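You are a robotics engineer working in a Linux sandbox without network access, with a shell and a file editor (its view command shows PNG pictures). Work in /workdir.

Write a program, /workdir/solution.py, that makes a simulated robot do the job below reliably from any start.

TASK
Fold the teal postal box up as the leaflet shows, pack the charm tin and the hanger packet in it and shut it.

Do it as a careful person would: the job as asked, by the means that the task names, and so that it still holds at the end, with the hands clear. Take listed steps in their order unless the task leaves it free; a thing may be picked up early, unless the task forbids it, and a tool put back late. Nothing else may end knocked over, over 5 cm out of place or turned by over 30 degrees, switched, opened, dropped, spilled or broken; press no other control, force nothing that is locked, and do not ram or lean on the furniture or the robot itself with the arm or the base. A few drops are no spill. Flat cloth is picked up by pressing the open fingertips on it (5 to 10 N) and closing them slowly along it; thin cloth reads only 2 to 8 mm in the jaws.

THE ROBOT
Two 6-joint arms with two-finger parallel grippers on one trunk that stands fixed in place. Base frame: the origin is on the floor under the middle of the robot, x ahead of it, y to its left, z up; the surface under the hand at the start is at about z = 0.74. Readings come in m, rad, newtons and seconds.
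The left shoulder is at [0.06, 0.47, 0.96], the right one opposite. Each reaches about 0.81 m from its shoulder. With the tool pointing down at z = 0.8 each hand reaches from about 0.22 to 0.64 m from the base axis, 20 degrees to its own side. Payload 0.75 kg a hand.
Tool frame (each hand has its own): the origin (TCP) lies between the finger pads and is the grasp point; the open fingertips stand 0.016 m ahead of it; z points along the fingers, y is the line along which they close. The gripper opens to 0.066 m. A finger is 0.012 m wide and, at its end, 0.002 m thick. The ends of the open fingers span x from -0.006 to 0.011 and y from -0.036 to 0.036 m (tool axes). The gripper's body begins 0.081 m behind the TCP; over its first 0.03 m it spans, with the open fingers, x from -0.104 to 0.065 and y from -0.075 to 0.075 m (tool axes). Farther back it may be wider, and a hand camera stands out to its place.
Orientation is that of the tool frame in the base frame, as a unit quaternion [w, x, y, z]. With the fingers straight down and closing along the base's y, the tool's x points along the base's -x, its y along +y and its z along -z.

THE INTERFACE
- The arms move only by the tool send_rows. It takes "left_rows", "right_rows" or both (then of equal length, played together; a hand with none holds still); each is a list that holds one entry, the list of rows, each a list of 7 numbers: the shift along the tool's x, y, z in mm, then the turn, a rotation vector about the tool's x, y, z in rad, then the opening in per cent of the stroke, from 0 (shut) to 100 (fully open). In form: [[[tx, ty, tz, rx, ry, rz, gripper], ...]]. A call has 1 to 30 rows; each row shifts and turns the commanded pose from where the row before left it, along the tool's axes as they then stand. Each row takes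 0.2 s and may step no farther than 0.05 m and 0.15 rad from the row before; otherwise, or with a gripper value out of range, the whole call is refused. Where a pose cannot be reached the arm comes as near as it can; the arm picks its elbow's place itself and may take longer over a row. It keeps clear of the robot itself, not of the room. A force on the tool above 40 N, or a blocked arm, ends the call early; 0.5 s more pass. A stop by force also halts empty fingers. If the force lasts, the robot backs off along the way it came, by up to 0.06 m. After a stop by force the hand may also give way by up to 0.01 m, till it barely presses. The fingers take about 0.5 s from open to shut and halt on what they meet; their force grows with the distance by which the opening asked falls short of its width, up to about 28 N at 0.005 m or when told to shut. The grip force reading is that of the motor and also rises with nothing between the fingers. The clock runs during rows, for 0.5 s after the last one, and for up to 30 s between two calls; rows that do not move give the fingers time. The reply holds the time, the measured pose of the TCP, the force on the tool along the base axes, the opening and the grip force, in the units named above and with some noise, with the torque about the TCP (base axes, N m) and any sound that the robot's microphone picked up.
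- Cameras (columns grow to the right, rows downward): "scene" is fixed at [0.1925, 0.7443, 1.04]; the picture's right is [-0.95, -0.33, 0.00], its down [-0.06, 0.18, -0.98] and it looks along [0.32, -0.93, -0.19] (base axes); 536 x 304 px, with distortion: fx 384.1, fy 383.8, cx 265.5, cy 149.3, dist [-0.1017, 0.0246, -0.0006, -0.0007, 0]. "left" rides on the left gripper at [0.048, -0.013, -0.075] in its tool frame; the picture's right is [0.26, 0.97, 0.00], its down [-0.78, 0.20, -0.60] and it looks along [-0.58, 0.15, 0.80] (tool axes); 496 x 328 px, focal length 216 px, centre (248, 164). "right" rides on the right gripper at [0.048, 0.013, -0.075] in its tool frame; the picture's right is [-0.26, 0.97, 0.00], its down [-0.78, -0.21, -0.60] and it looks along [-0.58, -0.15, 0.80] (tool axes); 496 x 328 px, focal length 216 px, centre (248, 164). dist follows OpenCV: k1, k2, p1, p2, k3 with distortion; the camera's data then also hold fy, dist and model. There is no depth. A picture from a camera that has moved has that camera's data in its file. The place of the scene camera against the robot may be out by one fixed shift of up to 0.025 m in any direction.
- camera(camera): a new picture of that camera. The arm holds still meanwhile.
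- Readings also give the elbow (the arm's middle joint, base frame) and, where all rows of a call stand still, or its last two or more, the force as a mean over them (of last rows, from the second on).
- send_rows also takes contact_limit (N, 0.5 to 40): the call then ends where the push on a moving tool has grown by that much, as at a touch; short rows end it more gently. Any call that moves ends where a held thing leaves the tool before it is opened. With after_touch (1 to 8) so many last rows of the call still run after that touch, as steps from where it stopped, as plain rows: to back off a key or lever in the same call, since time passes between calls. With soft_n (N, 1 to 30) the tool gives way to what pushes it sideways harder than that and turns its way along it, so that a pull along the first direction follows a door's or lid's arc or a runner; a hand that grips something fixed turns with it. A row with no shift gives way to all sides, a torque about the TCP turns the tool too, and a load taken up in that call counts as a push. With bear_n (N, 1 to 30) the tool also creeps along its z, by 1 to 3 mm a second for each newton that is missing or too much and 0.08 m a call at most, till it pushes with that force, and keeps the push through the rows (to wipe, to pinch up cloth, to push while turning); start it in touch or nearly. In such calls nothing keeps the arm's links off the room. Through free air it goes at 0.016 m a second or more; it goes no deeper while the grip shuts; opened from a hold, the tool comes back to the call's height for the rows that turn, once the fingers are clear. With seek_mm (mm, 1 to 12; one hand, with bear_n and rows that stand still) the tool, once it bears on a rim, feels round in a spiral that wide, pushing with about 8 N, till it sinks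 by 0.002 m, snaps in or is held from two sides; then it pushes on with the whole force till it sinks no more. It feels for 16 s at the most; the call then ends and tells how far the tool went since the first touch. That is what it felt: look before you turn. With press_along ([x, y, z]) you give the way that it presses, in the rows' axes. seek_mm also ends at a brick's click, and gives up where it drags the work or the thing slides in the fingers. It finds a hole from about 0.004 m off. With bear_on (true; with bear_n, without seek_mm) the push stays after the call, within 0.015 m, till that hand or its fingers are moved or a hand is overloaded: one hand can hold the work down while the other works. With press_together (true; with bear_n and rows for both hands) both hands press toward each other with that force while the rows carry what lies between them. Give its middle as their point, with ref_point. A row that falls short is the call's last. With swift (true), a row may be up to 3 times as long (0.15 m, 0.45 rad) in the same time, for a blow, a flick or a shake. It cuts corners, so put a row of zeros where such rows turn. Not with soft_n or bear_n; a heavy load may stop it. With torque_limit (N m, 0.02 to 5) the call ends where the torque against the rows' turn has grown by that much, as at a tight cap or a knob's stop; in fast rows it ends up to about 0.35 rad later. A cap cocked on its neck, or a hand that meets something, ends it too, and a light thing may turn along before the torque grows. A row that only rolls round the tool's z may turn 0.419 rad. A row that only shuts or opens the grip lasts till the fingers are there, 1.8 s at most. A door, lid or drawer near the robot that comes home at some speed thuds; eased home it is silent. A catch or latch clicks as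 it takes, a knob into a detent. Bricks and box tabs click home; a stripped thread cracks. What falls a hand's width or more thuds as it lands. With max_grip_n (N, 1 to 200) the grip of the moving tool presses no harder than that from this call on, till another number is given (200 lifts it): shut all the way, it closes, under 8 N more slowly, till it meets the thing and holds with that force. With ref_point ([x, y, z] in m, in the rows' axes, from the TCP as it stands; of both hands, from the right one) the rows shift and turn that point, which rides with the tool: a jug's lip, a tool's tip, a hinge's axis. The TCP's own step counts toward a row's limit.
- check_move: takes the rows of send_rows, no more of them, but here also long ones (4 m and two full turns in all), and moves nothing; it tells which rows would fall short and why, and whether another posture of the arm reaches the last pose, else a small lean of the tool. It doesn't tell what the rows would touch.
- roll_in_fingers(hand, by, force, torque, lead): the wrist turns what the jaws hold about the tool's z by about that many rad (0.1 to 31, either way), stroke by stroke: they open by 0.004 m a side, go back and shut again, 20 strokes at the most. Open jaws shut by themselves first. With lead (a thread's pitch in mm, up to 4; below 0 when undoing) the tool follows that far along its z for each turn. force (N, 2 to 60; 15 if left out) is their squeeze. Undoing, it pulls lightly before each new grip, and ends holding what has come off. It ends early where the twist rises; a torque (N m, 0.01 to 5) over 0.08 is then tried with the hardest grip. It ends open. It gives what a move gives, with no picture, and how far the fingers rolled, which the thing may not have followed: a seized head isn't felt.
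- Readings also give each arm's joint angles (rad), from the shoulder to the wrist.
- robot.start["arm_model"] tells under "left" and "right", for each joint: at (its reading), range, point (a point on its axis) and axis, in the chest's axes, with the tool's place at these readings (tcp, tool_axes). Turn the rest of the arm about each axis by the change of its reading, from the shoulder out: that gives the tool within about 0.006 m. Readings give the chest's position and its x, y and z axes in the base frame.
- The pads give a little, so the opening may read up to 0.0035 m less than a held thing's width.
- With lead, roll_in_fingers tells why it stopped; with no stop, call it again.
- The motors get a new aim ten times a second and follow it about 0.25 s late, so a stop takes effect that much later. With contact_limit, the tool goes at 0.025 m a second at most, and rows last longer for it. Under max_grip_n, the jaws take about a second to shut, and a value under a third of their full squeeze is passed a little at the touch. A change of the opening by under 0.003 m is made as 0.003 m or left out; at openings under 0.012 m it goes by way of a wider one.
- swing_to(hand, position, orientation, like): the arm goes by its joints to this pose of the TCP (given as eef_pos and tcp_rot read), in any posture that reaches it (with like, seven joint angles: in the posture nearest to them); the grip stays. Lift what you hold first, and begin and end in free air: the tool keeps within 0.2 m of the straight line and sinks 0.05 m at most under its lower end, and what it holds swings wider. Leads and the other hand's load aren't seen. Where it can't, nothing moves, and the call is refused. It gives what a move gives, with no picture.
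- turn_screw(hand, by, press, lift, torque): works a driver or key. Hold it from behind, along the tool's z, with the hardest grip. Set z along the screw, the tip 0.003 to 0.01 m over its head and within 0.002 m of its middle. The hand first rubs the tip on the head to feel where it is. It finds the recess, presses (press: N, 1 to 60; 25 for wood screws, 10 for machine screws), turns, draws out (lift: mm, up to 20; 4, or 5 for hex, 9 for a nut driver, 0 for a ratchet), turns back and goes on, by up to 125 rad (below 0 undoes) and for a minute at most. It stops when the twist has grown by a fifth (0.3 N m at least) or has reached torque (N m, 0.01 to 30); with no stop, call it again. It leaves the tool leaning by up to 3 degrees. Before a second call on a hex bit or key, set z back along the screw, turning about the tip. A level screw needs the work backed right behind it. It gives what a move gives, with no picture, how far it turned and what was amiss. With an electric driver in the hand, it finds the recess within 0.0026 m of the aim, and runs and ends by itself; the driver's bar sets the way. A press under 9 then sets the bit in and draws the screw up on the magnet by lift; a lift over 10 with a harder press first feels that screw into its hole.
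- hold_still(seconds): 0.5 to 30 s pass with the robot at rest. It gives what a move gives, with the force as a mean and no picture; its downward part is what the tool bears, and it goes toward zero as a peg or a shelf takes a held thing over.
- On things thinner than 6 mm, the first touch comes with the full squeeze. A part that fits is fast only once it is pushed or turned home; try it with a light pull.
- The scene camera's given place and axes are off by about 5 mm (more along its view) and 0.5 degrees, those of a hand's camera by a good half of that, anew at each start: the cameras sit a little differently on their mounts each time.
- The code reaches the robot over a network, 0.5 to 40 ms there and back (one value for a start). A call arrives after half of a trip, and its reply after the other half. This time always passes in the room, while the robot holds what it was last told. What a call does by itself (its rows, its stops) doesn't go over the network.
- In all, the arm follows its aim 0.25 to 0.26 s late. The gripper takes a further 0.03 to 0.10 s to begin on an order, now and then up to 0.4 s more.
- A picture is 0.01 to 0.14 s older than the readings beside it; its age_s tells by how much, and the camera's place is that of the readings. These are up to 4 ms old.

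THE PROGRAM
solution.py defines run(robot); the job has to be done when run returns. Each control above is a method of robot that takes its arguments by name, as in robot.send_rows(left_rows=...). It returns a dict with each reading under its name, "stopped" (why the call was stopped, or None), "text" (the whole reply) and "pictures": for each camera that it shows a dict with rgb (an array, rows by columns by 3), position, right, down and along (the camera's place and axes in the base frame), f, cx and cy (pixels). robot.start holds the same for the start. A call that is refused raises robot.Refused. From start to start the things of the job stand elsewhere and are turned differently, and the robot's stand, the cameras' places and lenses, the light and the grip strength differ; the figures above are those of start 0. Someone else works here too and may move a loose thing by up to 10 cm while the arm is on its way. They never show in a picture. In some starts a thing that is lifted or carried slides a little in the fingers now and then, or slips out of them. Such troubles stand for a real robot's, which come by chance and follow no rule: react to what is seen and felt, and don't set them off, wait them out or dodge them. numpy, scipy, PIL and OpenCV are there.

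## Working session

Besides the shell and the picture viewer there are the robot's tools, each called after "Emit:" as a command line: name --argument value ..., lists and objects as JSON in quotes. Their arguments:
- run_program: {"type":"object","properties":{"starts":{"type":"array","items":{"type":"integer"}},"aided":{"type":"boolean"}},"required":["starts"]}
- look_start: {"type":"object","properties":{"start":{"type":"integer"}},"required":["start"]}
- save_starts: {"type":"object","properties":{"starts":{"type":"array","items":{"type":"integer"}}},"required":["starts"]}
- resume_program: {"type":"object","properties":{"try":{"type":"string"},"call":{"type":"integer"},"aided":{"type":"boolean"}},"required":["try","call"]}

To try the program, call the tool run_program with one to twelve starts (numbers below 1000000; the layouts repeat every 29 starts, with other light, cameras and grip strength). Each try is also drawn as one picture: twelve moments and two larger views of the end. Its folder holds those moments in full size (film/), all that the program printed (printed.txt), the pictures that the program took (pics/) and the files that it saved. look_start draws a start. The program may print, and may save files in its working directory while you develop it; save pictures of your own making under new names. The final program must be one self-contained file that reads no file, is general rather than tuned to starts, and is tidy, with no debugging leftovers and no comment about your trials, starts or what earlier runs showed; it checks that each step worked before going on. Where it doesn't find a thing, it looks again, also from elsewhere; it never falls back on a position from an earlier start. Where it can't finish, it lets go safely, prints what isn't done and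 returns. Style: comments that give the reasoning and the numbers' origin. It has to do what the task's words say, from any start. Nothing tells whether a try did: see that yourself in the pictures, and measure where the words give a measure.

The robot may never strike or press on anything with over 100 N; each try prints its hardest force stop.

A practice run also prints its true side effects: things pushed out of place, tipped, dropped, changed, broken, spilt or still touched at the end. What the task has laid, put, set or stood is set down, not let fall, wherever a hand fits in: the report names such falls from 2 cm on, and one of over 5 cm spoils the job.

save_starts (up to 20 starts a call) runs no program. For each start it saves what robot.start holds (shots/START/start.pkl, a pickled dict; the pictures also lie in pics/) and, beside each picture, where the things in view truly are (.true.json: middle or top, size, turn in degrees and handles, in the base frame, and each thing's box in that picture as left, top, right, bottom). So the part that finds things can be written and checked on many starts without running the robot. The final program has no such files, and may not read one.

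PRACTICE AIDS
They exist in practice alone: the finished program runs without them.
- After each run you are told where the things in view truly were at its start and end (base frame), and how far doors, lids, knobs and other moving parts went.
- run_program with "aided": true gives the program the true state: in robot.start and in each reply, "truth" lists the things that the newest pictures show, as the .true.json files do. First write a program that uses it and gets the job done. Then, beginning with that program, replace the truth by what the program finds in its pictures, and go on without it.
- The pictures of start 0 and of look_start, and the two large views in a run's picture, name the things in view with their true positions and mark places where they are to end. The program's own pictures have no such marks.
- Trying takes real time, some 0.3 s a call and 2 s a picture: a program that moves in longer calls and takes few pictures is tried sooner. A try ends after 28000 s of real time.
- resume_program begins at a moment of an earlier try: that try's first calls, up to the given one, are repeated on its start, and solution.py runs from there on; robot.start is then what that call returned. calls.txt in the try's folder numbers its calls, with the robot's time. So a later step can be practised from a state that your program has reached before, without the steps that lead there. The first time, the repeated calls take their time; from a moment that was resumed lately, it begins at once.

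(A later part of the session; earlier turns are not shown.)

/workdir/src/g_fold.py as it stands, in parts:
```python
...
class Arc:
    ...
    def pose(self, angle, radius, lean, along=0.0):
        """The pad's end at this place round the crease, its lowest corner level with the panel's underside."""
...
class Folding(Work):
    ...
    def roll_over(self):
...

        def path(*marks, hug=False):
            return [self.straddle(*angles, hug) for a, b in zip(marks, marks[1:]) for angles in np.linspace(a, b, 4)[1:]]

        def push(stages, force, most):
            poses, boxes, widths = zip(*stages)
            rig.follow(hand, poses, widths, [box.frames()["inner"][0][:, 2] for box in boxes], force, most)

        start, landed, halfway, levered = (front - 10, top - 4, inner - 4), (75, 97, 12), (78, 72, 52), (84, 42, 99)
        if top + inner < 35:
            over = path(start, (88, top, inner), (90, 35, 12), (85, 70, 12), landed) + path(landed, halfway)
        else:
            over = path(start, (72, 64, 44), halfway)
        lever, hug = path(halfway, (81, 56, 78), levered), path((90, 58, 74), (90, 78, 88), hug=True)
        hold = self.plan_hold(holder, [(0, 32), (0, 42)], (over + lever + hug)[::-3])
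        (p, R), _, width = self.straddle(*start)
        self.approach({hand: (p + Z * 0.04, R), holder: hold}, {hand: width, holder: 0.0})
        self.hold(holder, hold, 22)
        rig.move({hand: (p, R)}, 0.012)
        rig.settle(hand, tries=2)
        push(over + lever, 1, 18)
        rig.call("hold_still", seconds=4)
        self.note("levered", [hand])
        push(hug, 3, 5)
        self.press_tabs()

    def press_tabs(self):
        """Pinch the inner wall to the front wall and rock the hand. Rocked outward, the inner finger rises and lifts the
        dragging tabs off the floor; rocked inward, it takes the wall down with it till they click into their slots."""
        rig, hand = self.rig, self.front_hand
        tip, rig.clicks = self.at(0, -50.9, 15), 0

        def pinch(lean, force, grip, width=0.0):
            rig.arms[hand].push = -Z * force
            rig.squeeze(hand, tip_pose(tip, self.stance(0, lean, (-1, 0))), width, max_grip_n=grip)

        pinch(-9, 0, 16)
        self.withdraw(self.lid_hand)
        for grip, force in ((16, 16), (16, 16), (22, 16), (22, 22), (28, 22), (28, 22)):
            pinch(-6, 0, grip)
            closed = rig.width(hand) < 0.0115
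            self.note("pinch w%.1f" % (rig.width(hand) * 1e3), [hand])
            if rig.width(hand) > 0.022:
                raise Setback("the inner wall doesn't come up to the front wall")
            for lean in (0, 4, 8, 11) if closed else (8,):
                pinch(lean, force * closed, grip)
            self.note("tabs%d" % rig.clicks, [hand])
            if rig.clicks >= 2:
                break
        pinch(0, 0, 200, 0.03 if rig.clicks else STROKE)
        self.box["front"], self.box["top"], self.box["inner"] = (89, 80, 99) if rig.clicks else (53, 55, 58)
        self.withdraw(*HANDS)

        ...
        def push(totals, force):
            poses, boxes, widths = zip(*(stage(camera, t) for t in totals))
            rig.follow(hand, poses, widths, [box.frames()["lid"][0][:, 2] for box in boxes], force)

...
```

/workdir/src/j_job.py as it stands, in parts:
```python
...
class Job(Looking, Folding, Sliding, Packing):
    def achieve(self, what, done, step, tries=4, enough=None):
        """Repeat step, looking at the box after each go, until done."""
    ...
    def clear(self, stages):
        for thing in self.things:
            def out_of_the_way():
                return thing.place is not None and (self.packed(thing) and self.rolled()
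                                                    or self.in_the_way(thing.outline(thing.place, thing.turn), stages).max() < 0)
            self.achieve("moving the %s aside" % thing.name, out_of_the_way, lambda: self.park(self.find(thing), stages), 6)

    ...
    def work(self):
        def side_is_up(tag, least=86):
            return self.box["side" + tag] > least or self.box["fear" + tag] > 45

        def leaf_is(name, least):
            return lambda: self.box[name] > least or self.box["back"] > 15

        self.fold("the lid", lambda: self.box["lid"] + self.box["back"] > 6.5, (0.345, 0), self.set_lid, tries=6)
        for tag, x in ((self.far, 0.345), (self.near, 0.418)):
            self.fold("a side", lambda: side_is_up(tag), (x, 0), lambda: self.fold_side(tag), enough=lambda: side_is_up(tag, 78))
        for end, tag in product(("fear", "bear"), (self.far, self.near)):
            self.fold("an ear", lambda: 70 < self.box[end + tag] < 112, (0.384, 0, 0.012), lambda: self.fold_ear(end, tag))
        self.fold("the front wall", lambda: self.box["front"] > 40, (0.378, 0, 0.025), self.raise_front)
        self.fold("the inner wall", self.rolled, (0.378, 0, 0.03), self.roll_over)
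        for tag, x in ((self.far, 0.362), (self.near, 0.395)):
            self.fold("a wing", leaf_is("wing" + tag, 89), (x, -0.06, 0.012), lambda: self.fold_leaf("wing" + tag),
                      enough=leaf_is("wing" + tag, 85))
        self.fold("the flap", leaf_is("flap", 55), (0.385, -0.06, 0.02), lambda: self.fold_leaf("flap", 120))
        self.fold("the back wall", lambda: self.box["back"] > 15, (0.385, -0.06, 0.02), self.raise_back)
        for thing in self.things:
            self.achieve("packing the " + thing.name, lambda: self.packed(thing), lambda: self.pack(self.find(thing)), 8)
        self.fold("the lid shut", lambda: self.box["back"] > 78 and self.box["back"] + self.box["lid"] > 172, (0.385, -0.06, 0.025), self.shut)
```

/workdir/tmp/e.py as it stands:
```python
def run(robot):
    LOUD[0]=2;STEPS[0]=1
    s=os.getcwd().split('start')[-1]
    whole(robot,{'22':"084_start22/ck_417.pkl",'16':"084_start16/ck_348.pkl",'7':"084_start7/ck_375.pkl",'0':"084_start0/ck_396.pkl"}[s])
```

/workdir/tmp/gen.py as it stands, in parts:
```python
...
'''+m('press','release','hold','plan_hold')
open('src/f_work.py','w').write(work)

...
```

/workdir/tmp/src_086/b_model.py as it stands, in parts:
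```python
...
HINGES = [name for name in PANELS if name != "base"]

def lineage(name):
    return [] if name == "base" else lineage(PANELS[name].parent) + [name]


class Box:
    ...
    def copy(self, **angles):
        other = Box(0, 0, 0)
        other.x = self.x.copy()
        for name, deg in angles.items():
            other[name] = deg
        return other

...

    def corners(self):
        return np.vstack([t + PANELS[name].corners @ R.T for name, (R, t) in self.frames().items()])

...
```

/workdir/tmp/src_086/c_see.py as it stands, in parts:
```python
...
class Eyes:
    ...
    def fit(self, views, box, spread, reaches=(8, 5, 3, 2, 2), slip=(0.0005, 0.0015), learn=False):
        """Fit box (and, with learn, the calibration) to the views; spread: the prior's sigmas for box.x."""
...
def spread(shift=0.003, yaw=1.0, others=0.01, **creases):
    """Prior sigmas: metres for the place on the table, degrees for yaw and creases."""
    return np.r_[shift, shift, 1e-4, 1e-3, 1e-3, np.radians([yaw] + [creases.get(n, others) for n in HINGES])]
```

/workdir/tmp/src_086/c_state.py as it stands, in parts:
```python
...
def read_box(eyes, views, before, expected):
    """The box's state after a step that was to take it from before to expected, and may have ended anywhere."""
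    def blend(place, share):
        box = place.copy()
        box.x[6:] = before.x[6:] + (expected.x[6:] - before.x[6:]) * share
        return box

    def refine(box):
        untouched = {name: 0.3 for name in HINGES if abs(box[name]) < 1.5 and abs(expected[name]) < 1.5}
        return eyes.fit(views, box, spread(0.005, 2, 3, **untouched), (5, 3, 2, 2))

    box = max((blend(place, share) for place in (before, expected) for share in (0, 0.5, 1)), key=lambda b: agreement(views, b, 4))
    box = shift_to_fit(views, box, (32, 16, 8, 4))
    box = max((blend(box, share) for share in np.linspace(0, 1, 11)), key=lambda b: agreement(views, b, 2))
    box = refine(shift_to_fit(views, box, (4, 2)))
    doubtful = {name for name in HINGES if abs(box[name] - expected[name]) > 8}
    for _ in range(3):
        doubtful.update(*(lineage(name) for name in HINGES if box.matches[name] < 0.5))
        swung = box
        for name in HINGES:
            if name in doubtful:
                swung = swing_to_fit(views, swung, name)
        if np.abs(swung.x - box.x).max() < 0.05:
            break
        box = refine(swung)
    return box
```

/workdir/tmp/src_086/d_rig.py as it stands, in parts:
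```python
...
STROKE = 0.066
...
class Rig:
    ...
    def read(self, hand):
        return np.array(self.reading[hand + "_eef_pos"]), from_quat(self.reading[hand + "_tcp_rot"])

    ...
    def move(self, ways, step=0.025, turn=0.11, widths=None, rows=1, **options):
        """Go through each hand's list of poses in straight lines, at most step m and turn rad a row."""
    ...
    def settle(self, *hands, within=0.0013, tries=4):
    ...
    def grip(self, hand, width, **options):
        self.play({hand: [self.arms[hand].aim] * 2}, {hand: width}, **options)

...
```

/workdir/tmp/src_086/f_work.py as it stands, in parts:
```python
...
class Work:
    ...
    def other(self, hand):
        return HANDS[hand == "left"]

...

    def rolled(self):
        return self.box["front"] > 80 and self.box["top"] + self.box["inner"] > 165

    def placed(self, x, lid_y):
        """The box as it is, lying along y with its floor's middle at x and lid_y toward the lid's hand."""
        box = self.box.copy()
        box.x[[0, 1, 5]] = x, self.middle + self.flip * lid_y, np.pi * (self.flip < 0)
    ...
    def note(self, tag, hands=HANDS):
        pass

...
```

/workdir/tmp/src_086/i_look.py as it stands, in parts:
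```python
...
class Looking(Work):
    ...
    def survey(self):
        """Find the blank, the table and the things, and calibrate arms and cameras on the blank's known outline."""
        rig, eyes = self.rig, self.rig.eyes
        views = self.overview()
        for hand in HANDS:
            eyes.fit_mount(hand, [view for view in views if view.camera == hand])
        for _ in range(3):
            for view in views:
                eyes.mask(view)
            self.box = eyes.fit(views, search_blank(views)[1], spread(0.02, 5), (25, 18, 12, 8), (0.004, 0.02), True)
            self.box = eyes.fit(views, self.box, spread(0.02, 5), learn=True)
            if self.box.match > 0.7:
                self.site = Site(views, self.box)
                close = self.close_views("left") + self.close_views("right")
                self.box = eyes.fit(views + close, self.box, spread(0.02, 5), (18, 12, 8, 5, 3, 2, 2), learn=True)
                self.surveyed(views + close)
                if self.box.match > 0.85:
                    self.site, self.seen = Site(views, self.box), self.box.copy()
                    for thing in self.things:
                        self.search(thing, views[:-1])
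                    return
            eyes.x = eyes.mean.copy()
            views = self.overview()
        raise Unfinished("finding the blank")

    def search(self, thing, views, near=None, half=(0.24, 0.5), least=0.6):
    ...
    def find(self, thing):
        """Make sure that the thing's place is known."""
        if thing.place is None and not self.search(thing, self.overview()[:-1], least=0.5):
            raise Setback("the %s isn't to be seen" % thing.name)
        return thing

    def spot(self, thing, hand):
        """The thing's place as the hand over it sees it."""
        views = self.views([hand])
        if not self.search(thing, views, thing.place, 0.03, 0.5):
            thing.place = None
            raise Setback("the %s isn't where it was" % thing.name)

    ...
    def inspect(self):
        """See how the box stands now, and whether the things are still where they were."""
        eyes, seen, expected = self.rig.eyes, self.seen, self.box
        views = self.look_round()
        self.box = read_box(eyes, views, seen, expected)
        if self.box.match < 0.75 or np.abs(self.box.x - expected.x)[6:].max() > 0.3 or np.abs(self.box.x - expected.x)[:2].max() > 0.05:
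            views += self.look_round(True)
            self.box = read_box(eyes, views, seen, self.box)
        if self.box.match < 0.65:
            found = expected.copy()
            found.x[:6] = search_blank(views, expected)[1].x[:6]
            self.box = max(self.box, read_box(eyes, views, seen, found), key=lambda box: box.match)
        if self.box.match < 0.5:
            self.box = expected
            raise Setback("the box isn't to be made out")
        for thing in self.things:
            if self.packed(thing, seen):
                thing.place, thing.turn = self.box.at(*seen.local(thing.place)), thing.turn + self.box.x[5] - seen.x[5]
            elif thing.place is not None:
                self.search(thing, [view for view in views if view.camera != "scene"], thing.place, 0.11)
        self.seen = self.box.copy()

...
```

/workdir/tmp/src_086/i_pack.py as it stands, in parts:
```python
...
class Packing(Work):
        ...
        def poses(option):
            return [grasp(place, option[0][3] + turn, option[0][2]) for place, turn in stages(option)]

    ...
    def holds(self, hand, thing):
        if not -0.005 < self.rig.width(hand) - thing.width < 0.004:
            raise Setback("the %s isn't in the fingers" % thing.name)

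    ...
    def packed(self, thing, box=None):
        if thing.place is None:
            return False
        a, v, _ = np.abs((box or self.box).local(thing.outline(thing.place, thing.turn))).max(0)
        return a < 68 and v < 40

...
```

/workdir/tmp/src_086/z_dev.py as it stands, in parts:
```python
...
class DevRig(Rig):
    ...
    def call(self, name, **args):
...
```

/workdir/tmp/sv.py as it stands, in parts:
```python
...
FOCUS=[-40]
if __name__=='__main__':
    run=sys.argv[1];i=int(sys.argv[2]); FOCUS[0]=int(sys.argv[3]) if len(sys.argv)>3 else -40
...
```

```bash
cd /workdir; cat runs/09[345]_start*/log.txt | cut -c1-150
```

```text
== folding the inner wall #417
  chose ((0, 32), 35, 0, 180) 0.005
     k2 #434 e[-0.4 -1.7  0.9] push[ 0.  2. -0.] w41/42 (0.362 -0.011 -178) front=84 top=3 
     k5 #439 e[ 0.8 -1.2  1.3] push[ 0.  6. -6.] w42/42 front=91 top=25 inner=13 fearL=90 
     k8 #443 e[ 3.  -2.4 -3.5] push[  0.   2. -10.] w46/46 front=88 top=70 inner=12 
     k11 #447 e[ 2.8 -1.6 -0.2] push[ 0. -0. -5.] w46/44 front=82 top=94 sideL=90 fearL=89 
     k14 #451 e[ 2.7 -1.1  2.4] push[-0. -3. -6.] w43/42 top=90 inner=26 
     k17 #455 e[ 2.6 -1.9 -0.8] push[-0. -4. -6.] w43/42 front=86 top=83 inner=58 
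     k20 #459 e[ 2.8 -1.4 -1.3] push[-0. -4. -4.] w43/42 front=88 top=90 inner=61 
levered#461 F [ -2.8 -53.   17.2] e[-2.9 -1.4 -1.3] F[ 2 -1 -5] 
     k2 #467 e[2.1 3.1 5.4] push[ 0. -5. -1.] w18/15 (0.360 -0.010 -179) top=94 inner=65 
pinch w17.0#471 F [  1.6 -51.9  18.3] e[ 1.6 -1.   3.3] F[ 2  4 -6] (0.364 -0.002 -178) 
tabs0  #473 F [  2.8 -50.8  21.2] e[2.8 0.1 6.2] F[ 2  3 -7] front=90 top=88 inner=70 
pinch w14.5#475 F [  3.  -52.8  22.2] e[ 3.  -1.9  7.2] F[  4   8 -12] (0.365 -0.004 -178) front=88 top=85 inner=78 tilt2
tabs0  #477 F [  4.  -51.6  22.4] e[ 4.  -0.7  7.4] F[ 2  4 -9] (0.367 -0.004 -178) front=91 top=79 inner=84 
pinch w8.5#479 F [  3.  -52.9  22.4] e[ 3.  -2.   7.4] F[  4   8 -12] (0.366 -0.007 -178) top=70 inner=110 tilt6
  #481 ['heard: click, click']
tabs2  #484 F [  2.8 -51.7  20.1] e[ 2.8 -0.8  5.1] F[  1   3 -22] top=80 inner=100 
  inspect #491 (0.364 -0.005 -178) front=89 inner=99 lid=12  | m0.90 [ 0.4 -2.7] 0.1 fearR~83 fearL~83
== folding a wing #491
!! UNFINISHED dev limit
== folding the inner wall #375
  chose ((0, 32), 35, 0, 180) 0.005
     k2 #390 e[-1.7  0.4  0. ] push[-0.  0. -0.] w41/42 front=88 top=3 
     k5 #394 e[-2.2 -1.4  0.9] push[-0.  1. -1.] w41/42 front=91 top=30 inner=12 fearL=91 
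     k8 #398 e[-1.3  1.3  1.6] push[-0.  1. -5.] w45/46 top=62 
     k11 #402 e[-1.  -0.6  0.2] push[ 0. -0. -5.] w45/44 front=80 top=94 inner=11 fearL=89 
     k14 #406 e[-1.1  0.1  1. ] push[ 0. -2. -6.] w43/42 front=82 top=88 inner=30 
     k17 #410 e[-1.   0.8 -0.5] push[ 0. -4. -5.] w43/42 front=85 top=85 inner=46 
     k20 #414 e[-1.   1.1 -0.5] push[ 0. -4. -4.] w43/42 inner=53 
levered#416 F [  1.  -50.5  17.8] e[ 1.   1.1 -0.5] F[-2 -8 -1] front=86 
     k2 #420 e[-2.7  2.2  3.1] push[ 0. -2. -1.] w18/15 (0.365 -0.009 179) front=88 top=91 inner=68 
pinch w17.1#424 F [  1.8 -48.7  17. ] e[1.8 2.2 2. ] F[-2 -2  0] (0.365 -0.005 -180) top=89 inner=72 tilt1
tabs0  #426 F [  3.  -47.1  19.7] e[3.  3.8 4.7] F[-2 -3 -2] (0.366 -0.007 180) front=90 top=84 inner=77 tilt1
pinch w11.8#428 F [  2.7 -50.   19.1] e[2.7 0.9 4.1] F[ 0  1 -4] top=73 inner=99 tilt2
tabs0  #430 F [  3.8 -48.6  19.4] e[3.8 2.3 4.4] F[-2 -2 -2] top=70 inner=102 fearL=90 tilt1
pinch w8.4#432 F [  2.6 -50.3  17.9] e[2.6 0.6 2.9] F[ 0  0 -2] (0.366 -0.009 -180) inner=110 tilt6
  #435 ['heard: click, click']
tabs2  #437 F [  1.6 -50.3  16.4] e[1.6 0.6 1.4] F[ -1  -1 -17] top=80 inner=101 
  inspect #444 (0.364 -0.008 -180) inner=100  | m0.92 [3.3 1.3] 0.4 
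== folding a wing #444
!! UNFINISHED dev limit
== folding the inner wall #396
  chose ((0, 32), 35, 0, 180) 0.005
     k2 #413 e[ 0.8 -0.2 -0.1] push[ 0.  1. -0.] w42/42 (0.363 -0.011 -177) front=87 top=3 
     k5 #417 e[-2.  -2.6  0.6] push[ 0.  2. -2.] w42/42 front=91 top=27 inner=13 fearL=90 
     k8 #421 e[-0.2  0.6 -0.3] push[ 0.  2. -7.] w46/46 top=63 
     k11 #425 e[ 0.5 -0.8 -0.6] push[-0. -0. -5.] w46/44 front=82 top=94 inner=11 sideR=90 fearL=89 
     k14 #429 e[ 0.2 -0.1  1.6] push[-0. -2. -5.] w44/42 top=91 inner=24 
     k17 #433 e[ 0.5  0.6 -0.2] push[-0. -4. -5.] w42/42 front=85 top=86 inner=48 
     k20 #437 e[ 0.8 -0.5 -1.5] push[-0. -3. -3.] w42/42 front=87 inner=61 
levered#439 F [ -0.8 -52.   17. ] e[-0.8 -0.5 -1.5] F[ 0 -4 -2] 
     k2 #445 e[0.9 2.6 3.4] push[-0. -5. -1.] w18/15 (0.361 -0.011 -177) front=88 top=90 inner=71 
pinch w16.1#449 F [ -0.3 -48.5  16.6] e[-0.3  2.4  1.6] F[ 0 -1  0] (0.362 -0.008 -177) top=86 inner=76 
tabs0  #451 F [  0.5 -47.4  19.7] e[0.5 3.5 4.7] F[ 0 -1 -4] front=91 top=80 inner=82 tilt1
pinch w8.5#453 F [  0.6 -51.   17.6] e[ 0.6 -0.1  2.6] F[ 1  2 -4] (0.363 -0.010 -177) top=71 inner=109 tilt5
  #454 ['heard: click, click']
tabs2  #458 F [  0.9 -51.8  15.4] e[ 0.9 -0.9  0.4] F[  0   1 -17] top=80 inner=100 
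  inspect #465 (0.362 -0.008 -177) front=89 inner=99  | m0.88 [ 2.4 -4.5] -0.4 
== folding a wing #465
!! UNFINISHED dev limit
```

```bash
cd /workdir; sed -i 's/(75, 97, 12), (78, 72, 52), (84, 42, 99)/(77, 97, 12), (79, 74, 49), (85, 48, 92)/' src/g_fold.py; cat src/h_shift.py src/i_pack.py
```

```text
# ---------------------------------------------------------------- sliding the box about
def _press_places():
    places = {("base", 0, -10), ("back", 0, 80), ("lid", 0, 165)}
    for s, tag in ((1, "R"), (-1, "L")):
        places |= {("fear" + tag, s * 96, -72), ("bear" + tag, s * 96, 72), ("wing" + tag, s * 87, 150),
                   ("inner", s * 40, -118), ("flap", s * 40, 206)}
    return sorted(places)


DRAG = {h: frame(vec(0.1, SIGN[h] * 0.5, -1), x=vec(-1, -SIGN[h], 0)) for h in HANDS}


class Sliding(Work):
    def way_to(self, goal):
        """The blank's poses on the way to goal. It turns about its own middle and keeps off the leaflet's foot."""
        turn = wrap(goal.x[5] - self.box.x[5])
        start, end = self.box.at(0, 42, 0), goal.at(0, 42, 0)
        count = int(max(np.linalg.norm(end - start) / 0.03, abs(turn) / 0.17)) + 1
        stages = [self.box]
        for s in np.arange(1, count + 1) / count:
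            stage = self.box.copy()
            stage.x[5] += turn * s
            stage.x[:2] += (start + (end - start) * s - stage.at(0, 42, 0))[:2]
            stage.x[:2] -= self.site.leaflet[1][:2] * max(0, 0.012 - self.site.gap_to_leaflet(stage.corners()))
            stages.append(stage)
        return stages

    def plan_slide(self, stages):
        """The two places to bear on that take the blank farthest along its way, and that part of the way."""
        flat = self.flat_panels()
        places = [(u, v) for name, u, v in _press_places() if name in flat]
        reach = {}
        for h, place in product(HANDS, places):
            reach[h, place] = 0
            for stage in stages:
                point = stage.at(*place, 2.8)
                if point[0] < 0.28 or self.site.inside(point) < 0.015 \
                        or self.clearance(h, [(tip_pose(point, DRAG[h]), stage, 0.0)], flat) < 0.003:
                    break
                reach[h, place] += 1
        best = None
        for pair in permutations(places, 2):
            apart = np.array([stage.at(*pair[0], 0) - stage.at(*pair[1], 0) for stage in stages])
            n = min(reach["left", pair[0]], reach["right", pair[1]], (list(apart[:, 1] > 0.07) + [False]).index(False))
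            length = np.linalg.norm(apart[0])
            if n > 1 and length > 0.08 and (best is None or n + length > best[0]):
                best = n + length, dict(zip(HANDS, pair)), stages[:n]
        if best is None:
            raise Setback("no two places on the blank are in reach")
        return best[1:]

    def slide(self, goal):
        """Drag the blank toward the pose goal with a finger of each hand bearing on it."""
        rig = self.rig
        places, stages = self.plan_slide(self.way_to(goal))
        self.approach({h: tip_pose(self.box.at(*places[h], 2.8), DRAG[h]) for h in HANDS}, dict.fromkeys(HANDS, 0.0))
        for h in HANDS:
            self.press(h, self.box.at(*places[h], 2.8), DRAG[h], 0.0, 9)
        tips = {h: self.box.local(tip_of(rig.pose(h))) for h in HANDS}
        for self.box in stages[1:]:
            ways = {h: tip_pose(self.box.at(*tips[h]), DRAG[h]) for h in HANDS}
            for h in HANDS:
                rig.arms[h].push = -Z * 9 + unit(ways[h][0] - rig.arms[h].aim[0]) * 5
            rig.move(ways, 0.006)
        for h in HANDS:
            rig.arms[h].aim = rig.pose(h)[0], DRAG[h]
            self.release(h, 0.09)

    def handles(self):
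        """Upright walls that can be pinched: panel and place on it, in mm."""
        sides = [("side" + tag, (s * 100, 0, 0)) for tag, s in (("R", 1), ("L", -1)) if 75 < self.box["side" + tag] < 110]
        return [("front", (0, -76, 3.3))] + sides if self.rolled() else sides

    def drag(self, goal):
        """Take the box by an upright wall and slide it to the pose goal."""
        rig = self.rig
        way = self.way_to(goal)

        def stage(box, option):
            (name, point), lean, hand, camera = option
            A = box.frames()[name][0]
            R = frame(-rot(A[:, 2], lean) @ A @ PANELS[name].outward, y=camera * A[:, 2])
            return tip_pose(box.on(name, *point), R), box, 0.03

        def judge(option):
            return self.clearance(option[2], [stage(box, option) for box in (way[0], way[-1])], [option[0][0], "top", "inner"])

        option = self.choose(product(self.handles(), (0, 25, -25), (self.front_hand, self.lid_hand), (-1, 1)), judge)
        hand, poses = option[2], [stage(box, option)[0] for box in way]
        self.approach({hand: poses[0]}, {hand: 0.03}, poses)
        rig.move({hand: poses[0]}, 0.012)
        rig.settle(hand, tries=2)
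        rig.grip(hand, 0.0, max_grip_n=12)
        rig.move({hand: poses[1:]}, 0.01, 0.05)
        rig.settle(hand, within=0.002, tries=2)
        rig.grip(hand, 0.03)
        self.box = way[-1]
        self.withdraw(hand)


# ---------------------------------------------------------------- carrying the tin and the packet
def grasp(place, heading, lean):
    """Fingertips 5 mm over a thing's foot; they close across heading, and the hand leans along it."""
    return tip_pose(place + Z * 0.005, rot(Z, heading) @ rot(Y, lean) @ DOWN)


class Packing(Work):
    def plan_carry(self, thing, goals, height, detours=()):
        """Hand, poses from the grasp to the release, and goal for the easiest way that has room."""
        opening = thing.width + 0.008
        headings = range(0, 360, 30) if thing.round else np.degrees(thing.turn) + vec(0, 180)
        flat, options = self.flat_panels(), []

        def room(hand, place, heading, lean, width):
            return min(self.clearance(hand, [(grasp(place, heading, lean), self.box, width)], flat), 0.006)

        for hand, lean in product(HANDS, (0, 12, -12, 22, -22)):
            picks = {h: room(hand, thing.place, h, lean, STROKE) for h in headings}
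            if max(picks.values()) < 0:
                continue
            puts = {(k, h): room(hand, goal, h, lean, opening) for k, goal in enumerate(goals) for h in range(0, 360, 30)}
            for (start, a), ((k, end), b) in product(picks.items(), puts.items()):
                turn = (end - start + 180) % 360 - 180
                if min(a, b) > 0:
                    options.append((abs(lean) / 20 + abs(turn) / 90 + k / 2 - min(a, b) * 500, hand, lean, start, turn, k))

        def stages(option):
            (_, hand, lean, start, turn, k), detour = option
            corners = np.array([thing.place, *detour, goals[k]])
            corners[:, 2] = TABLE + height
            gone = np.r_[0, np.cumsum(np.linalg.norm(np.diff(corners, axis=0), axis=1))] + 1e-6 * np.arange(len(corners))
            stops = np.union1d(gone, np.linspace(0, gone[-1], int(gone[-1] / 0.03 + abs(turn) / 30) + 2))
            places = np.column_stack([np.interp(stops, gone, column) for column in corners.T])
            turns = turn * stops / gone[-1]
            return [(thing.place, 0), *zip(places, turns), (goals[k], turn)]

        def poses(option):
            return [grasp(place, option[0][3] + turn, option[0][2]) for place, turn in stages(option)]

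        def judge(option):
            load = np.vstack([thing.outline(place, thing.turn + np.radians(turn)) for place, turn in stages(option)[1:-1]])
            gap = min(gap_to_box(load, self.box), self.site.gap_to_leaflet(load), gap_to_stand(load)) - 0.003
            return gap - 0.01 if gap < 0 else min(gap, self.clearance(option[0][1], [(p, self.box, opening) for p in poses(option)], flat))

        best = self.choose(product(sorted(options)[:40], [(), *detours]), judge, 0.002)
        return best[0][1], poses(best), goals[best[0][5]], np.radians(best[0][4])

    def hover(self, hand, poses, width):
        rig, (p, R) = self.rig, poses[0]
        high = vec(*p[:2], max(p[2] + 0.07, self.box.corners()[:, 2].max() + 0.04))
        rig.travel({hand: (high, R), self.other(hand): self.idle(self.other(hand), poses)}, {hand: width})
        rig.move({hand: (p + Z * 0.07, R)})

    def holds(self, hand, thing):
        if not -0.005 < self.rig.width(hand) - thing.width < 0.004:
            raise Setback("the %s isn't in the fingers" % thing.name)

    def carry(self, thing, goals, height, detours=()):
        """Take the thing and set it down on one of the goals."""
        rig, self.carried = self.rig, thing
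        hand, poses, goal, turn = self.plan_carry(thing, goals, height, detours)
        self.hover(hand, poses, STROKE)
        was, was_turned = thing.place, thing.turn
        self.spot(thing, hand)
        change = wrap(2 * (thing.turn - was_turned)) / 2
        if np.linalg.norm(thing.place - was) > 0.015 or abs(change) > 0.3:
            raise Setback("the %s has been moved" % thing.name)
        p, R = tip_pose(thing.place + Z * 0.005, rz(change) @ poses[0][1])
        rig.move({hand: (p + Z * 0.02, R)}, 0.012)
        rig.settle(hand, tries=2)
        rig.move({hand: (p + Z * 0.005, R)}, 0.004)
        if rig.error(hand)[2] > 0.004:
            raise Setback("a finger has come down on the %s" % thing.name)
        rig.move({hand: (p, R)}, 0.004)
        self.note("at", [hand])
        rig.grip(hand, 0.0, max_grip_n=8)
        self.holds(hand, thing)
        self.note("got %.1f" % (rig.width(hand) * 1000), [hand])
        thing.place = None
        rig.move({hand: poses[1]}, 0.008)
        rig.move({hand: poses[2:-1]}, 0.012, 0.08)
        self.holds(hand, thing)
        p, R = poses[-1]
        rig.settle(hand, tries=1)
        rig.move({hand: (p + Z * 0.008, R)}, 0.006)
        rig.move({hand: (p - Z * 0.001, R)}, 0.002)
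        self.note("put", [hand])
        rig.grip(hand, thing.width + 0.008)
        thing.place, thing.turn = goal, thing.turn + turn
        rig.move({hand: (p + Z * 0.05, R)}, 0.008)
        rig.move({hand: (p + Z * 0.07, R)}, widths={hand: STROKE}, rows=2)
        self.carried = None
        self.spot(thing, hand)
        self.withdraw(hand)

    def in_the_way(self, points, stages):
        """How far the points lie inside the ground that the blank sweeps over and that the hands need."""
        x, y = points[..., 0], self.flip * (points[..., 1] - self.middle)
        depth = np.maximum(np.min([x - 0.22, 0.52 - x, y + 0.18, 0.19 - y], axis=0), np.min([x - 0.29, 0.48 - x, y, 0.32 - y], axis=0))
        for stage in stages:
            u, v, _ = np.moveaxis(stage.local(points), -1, 0) / 1000
            depth = np.maximum(depth, np.min([0.116 - abs(u), v + 0.137, 0.222 - v, (0.288 - abs(u) - abs(v - 0.042) * 1.15) * 0.66], axis=0))
        return depth

    def park(self, thing, stages):
        """Move the thing to the nearest spot of the table where it is out of the way."""
        spots = Plan((0.4, 0), (0.18, 0.44), 0.01, TABLE).points.reshape(-1, 3)
        free = np.minimum(-self.in_the_way(spots, stages) - 0.012, self.site.inside(spots) - 0.012) - thing.radius
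        for other in self.things:
            if other is not thing:
                free = np.minimum(free, np.linalg.norm(spots - other.place, axis=1) - 0.095)
        cost = np.linalg.norm(spots - thing.place, axis=1) - 30 * np.minimum(free, 0.003)
        goals = []
        for spot in spots[np.argsort(cost)[:300]]:
            if len(goals) < 4 and all(np.linalg.norm(spot - goal) > 0.06 for goal in goals):
                goals.append(spot)
        self.carry(thing, goals, max(0.028, min(self.box.corners()[:, 2].max() - TABLE + 0.011, 0.051)))

    def packed(self, thing, box=None):
        if thing.place is None:
            return False
        a, v, _ = np.abs((box or self.box).local(thing.outline(thing.place, thing.turn))).max(0)
        return a < 68 and v < 40

    def pack(self, thing):
        """Set the thing on the box's floor, in the half that the other one leaves free."""
        inside = [self.local(t.place)[0] for t in self.things if t is not thing and self.packed(t)]
        goals = [self.at(a, 1.5, 2.8) for a in (-31, 31) if all(a * b < 0 for b in inside)]
        behind = max(self.local(thing.place)[1], 60)
        detours = [(self.at(a, behind, 0), self.at(a, 15, 0)) for a in (-120, 120)]
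        self.carry(thing, goals, 0.051, detours)
```

```bash
cd /workdir; cat > tmp/p.py <<'EOF'
def edit(path, *pairs):
    s=open(path).read()
    for a,b in pairs:
        assert s.count(a)>=1, (path,a)
        s=s.replace(a,b)
    open(path,'w').write(s)
if __name__=='__main__':
  edit('src/b_model.py', ('''    def corners(self):
''','''    def rolled(self):
        """The front wall stands by itself only with the inner wall's tabs in their slots."""
        return self["front"] > 80 and self["top"] + self["inner"] > 165

    def corners(self):
'''), ('''def lineage(name):''','''LATCHED = dict(front=89, top=80, inner=99, sideR=91, sideL=91, fearR=89, fearL=89)


def lineage(name):'''))
  edit('src/f_work.py', ('''    def rolled(self):
        return self.box["front"] > 80 and self.box["top"] + self.box["inner"] > 165

''',''))
  edit('src/c_state.py', ('''        untouched = {name: 0.3 for name in HINGES if abs(box[name]) < 1.5 and abs(expected[name]) < 1.5}
        return eyes.fit(views, box, spread(0.005, 2, 3, **untouched), (5, 3, 2, 2))
''','''        fixed = [name for name in HINGES if abs(box[name]) < 1.5 and abs(expected[name]) < 1.5]
        if box.rolled():
            box, fixed = box.copy(**LATCHED), fixed + list(LATCHED)
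        return eyes.fit(views, box, spread(0.005, 2, 3, **dict.fromkeys(fixed, 0.3)), (5, 3, 2, 2))
'''), ('''            if name in doubtful:
''','''            if name in doubtful and not (before.rolled() and name in LATCHED and box.matches["front"] + box.matches["inner"] > 0.5):
'''))
  edit('src/h_shift.py', ('self.rolled()','self.box.rolled()'))
  edit('src/j_job.py', ('self.rolled()','self.box.rolled()'), ('"the inner wall", self.rolled,','"the inner wall", lambda: self.box.rolled(),'),
   ('''        for thing in self.things:
            self.achieve("packing the " + thing.name, lambda: self.packed(thing), lambda: self.pack(self.find(thing)), 8)
''','''        self.achieve("packing", lambda: not self.unpacked(), lambda: self.pack(self.find(self.unpacked()[0])), 14)
'''))
  edit('src/i_look.py', ('if self.box.match > 0.85:','if self.box.match > 0.8:'), ('thing.place, 0.11)','thing.place, 0.11, 0.7)'),
   ('''        if not self.search(thing, views, thing.place, 0.03, 0.5):
            thing.place = None
''','''        for other in self.things:
            if other is not thing and self.packed(other) and self.packed(thing) and not self.search(other, views, other.place, 0.03, 0.5):
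                other.place = None
        if not self.search(thing, views, thing.place, 0.03, 0.5):
            thing.place = None
'''))
  edit('src/i_pack.py', ('''    def pack(self, thing):''','''    def unpacked(self):
        """What is still to be packed; a thing that is lost comes first, since it may lie where the other one is to go."""
        return sorted((thing for thing in self.things if not self.packed(thing)), key=lambda thing: thing.place is not None)

    def pack(self, thing):'''),
   ('''        inside = [self.local''','''        if self.packed(thing):
            return
        inside = [self.local'''),
   ('''            if other is not thing:
                free''','''            if other is not thing and other.place is not None:
                free'''),
   ('''        rig.move({hand: poses[1]}, 0.008)
        rig.move({hand: poses[2:-1]}, 0.012, 0.08)
        self.holds(hand, thing)
        p, R = poses[-1]
        rig.settle(hand, tries=1)
        rig.move({hand: (p + Z * 0.008, R)}, 0.006)
        rig.move({hand: (p - Z * 0.001, R)}, 0.002)
        self.note("put", [hand])
        rig.grip(hand, thing.width + 0.008)
        thing.place, thing.turn = goal, thing.turn + turn
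''','''        try:
            rig.move({hand: poses[1]}, 0.008)
            rig.move({hand: poses[2:-1]}, 0.012, 0.08)
        except Stopped:
            self.holds(hand, thing)
            gone = 1 + np.argmin([np.linalg.norm(pose[0] - rig.pose(hand)[0]) for pose in poses[1:-1]])
            rig.move({hand: poses[gone:0:-1]}, 0.012, 0.08)
            self.set_down(hand, thing, (p, R))
            raise
        self.holds(hand, thing)
        self.set_down(hand, thing, poses[-1])
        thing.place, thing.turn = goal, thing.turn + turn
        p, R = poses[-1]
'''),
   ('''    def carry(self, thing''','''    def set_down(self, hand, thing, pose):
        rig, (p, R) = self.rig, pose
        rig.settle(hand, tries=1)
        rig.move({hand: (p + Z * 0.008, R)}, 0.006)
        rig.move({hand: (p - Z * 0.001, R)}, 0.002)
        self.note("put", [hand])
        rig.grip(hand, thing.width + 0.008)

    def carry(self, thing'''))
  edit('src/g_fold.py', ('''        push(over + lever, 1, 18)
        rig.call("hold_still", seconds=4)
        self.note("levered", [hand])
        push(hug, 3, 5)
        self.press_tabs()
''','''        try:
            push(over + lever, 1, 18)
            rig.call("hold_still", seconds=4)
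            self.note("levered", [hand])
            push(hug, 3, 5)
            self.press_tabs()
        except Setback:
            # Unlatched, the fold springs open and would hang on half-open jaws.
            rig.arms[hand].push = np.zeros(3)
            rig.grip(hand, STROKE)
            raise
'''), ('((16, 16), (16, 16), (22, 16), (22, 22), (28, 22), (28, 22))','[(16, 16)] * 2 + [(22, 16)] * 2 + [(22, 22)] + [(28, 22)] * 3'))
EOF
python3 tmp/p.py; sed -n '1,5p' tmp/p.py | sed '/__main__/,$d' > tmp/ed.py; cat > tmp/ed.py <<'EOF'
def edit(path, *pairs):
    s=open(path).read()
    for a,b in pairs:
        assert s.count(a)>=1, (path,a)
        s=s.replace(a,b)
    open(path,'w').write(s)
EOF
grep -n "rolled" src/*.py | cut -c1-140; cat tmp/sl.sh; printf 'def run(robot):\n    LOUD[0]=1;STEPS[0]=70;whole(robot)\n' > tmp/e.py; sh mk.sh tmp/e.py; nproc
```

```text
src/b_model.py:124:    def rolled(self):
src/c_state.py:53:        if box.rolled():
src/c_state.py:66:            if name in doubtful and not (before.rolled() and name in LATCHED and box.matches["front"] + box.matches["inner
src/h_shift.py:74:        return [("front", (0, -76, 3.3))] + sides if self.box.rolled() else sides
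src/j_job.py:35:                return thing.place is not None and (self.packed(thing) and self.box.rolled()
src/j_job.py:84:        self.fold("the inner wall", lambda: self.box.rolled(), (0.378, 0, 0.03), self.roll_over)
# short log: steps, inspections and complaints
for d in /workdir/runs/$1_*; do echo "#### $(basename $d)"; grep -E "^==|inspect|^!!|^  #|surveyed|middle" $d/log.txt | sed 's/sliding the box into reach/slide/;s/folding //;s/  inspect //;s/^== //' | cut -c1-${2:-110} | awk '{ if ($0 ~ /^#/) printf " -> %s", $0; else printf "\n%s", $0 } END {print ""}'; done
2
```

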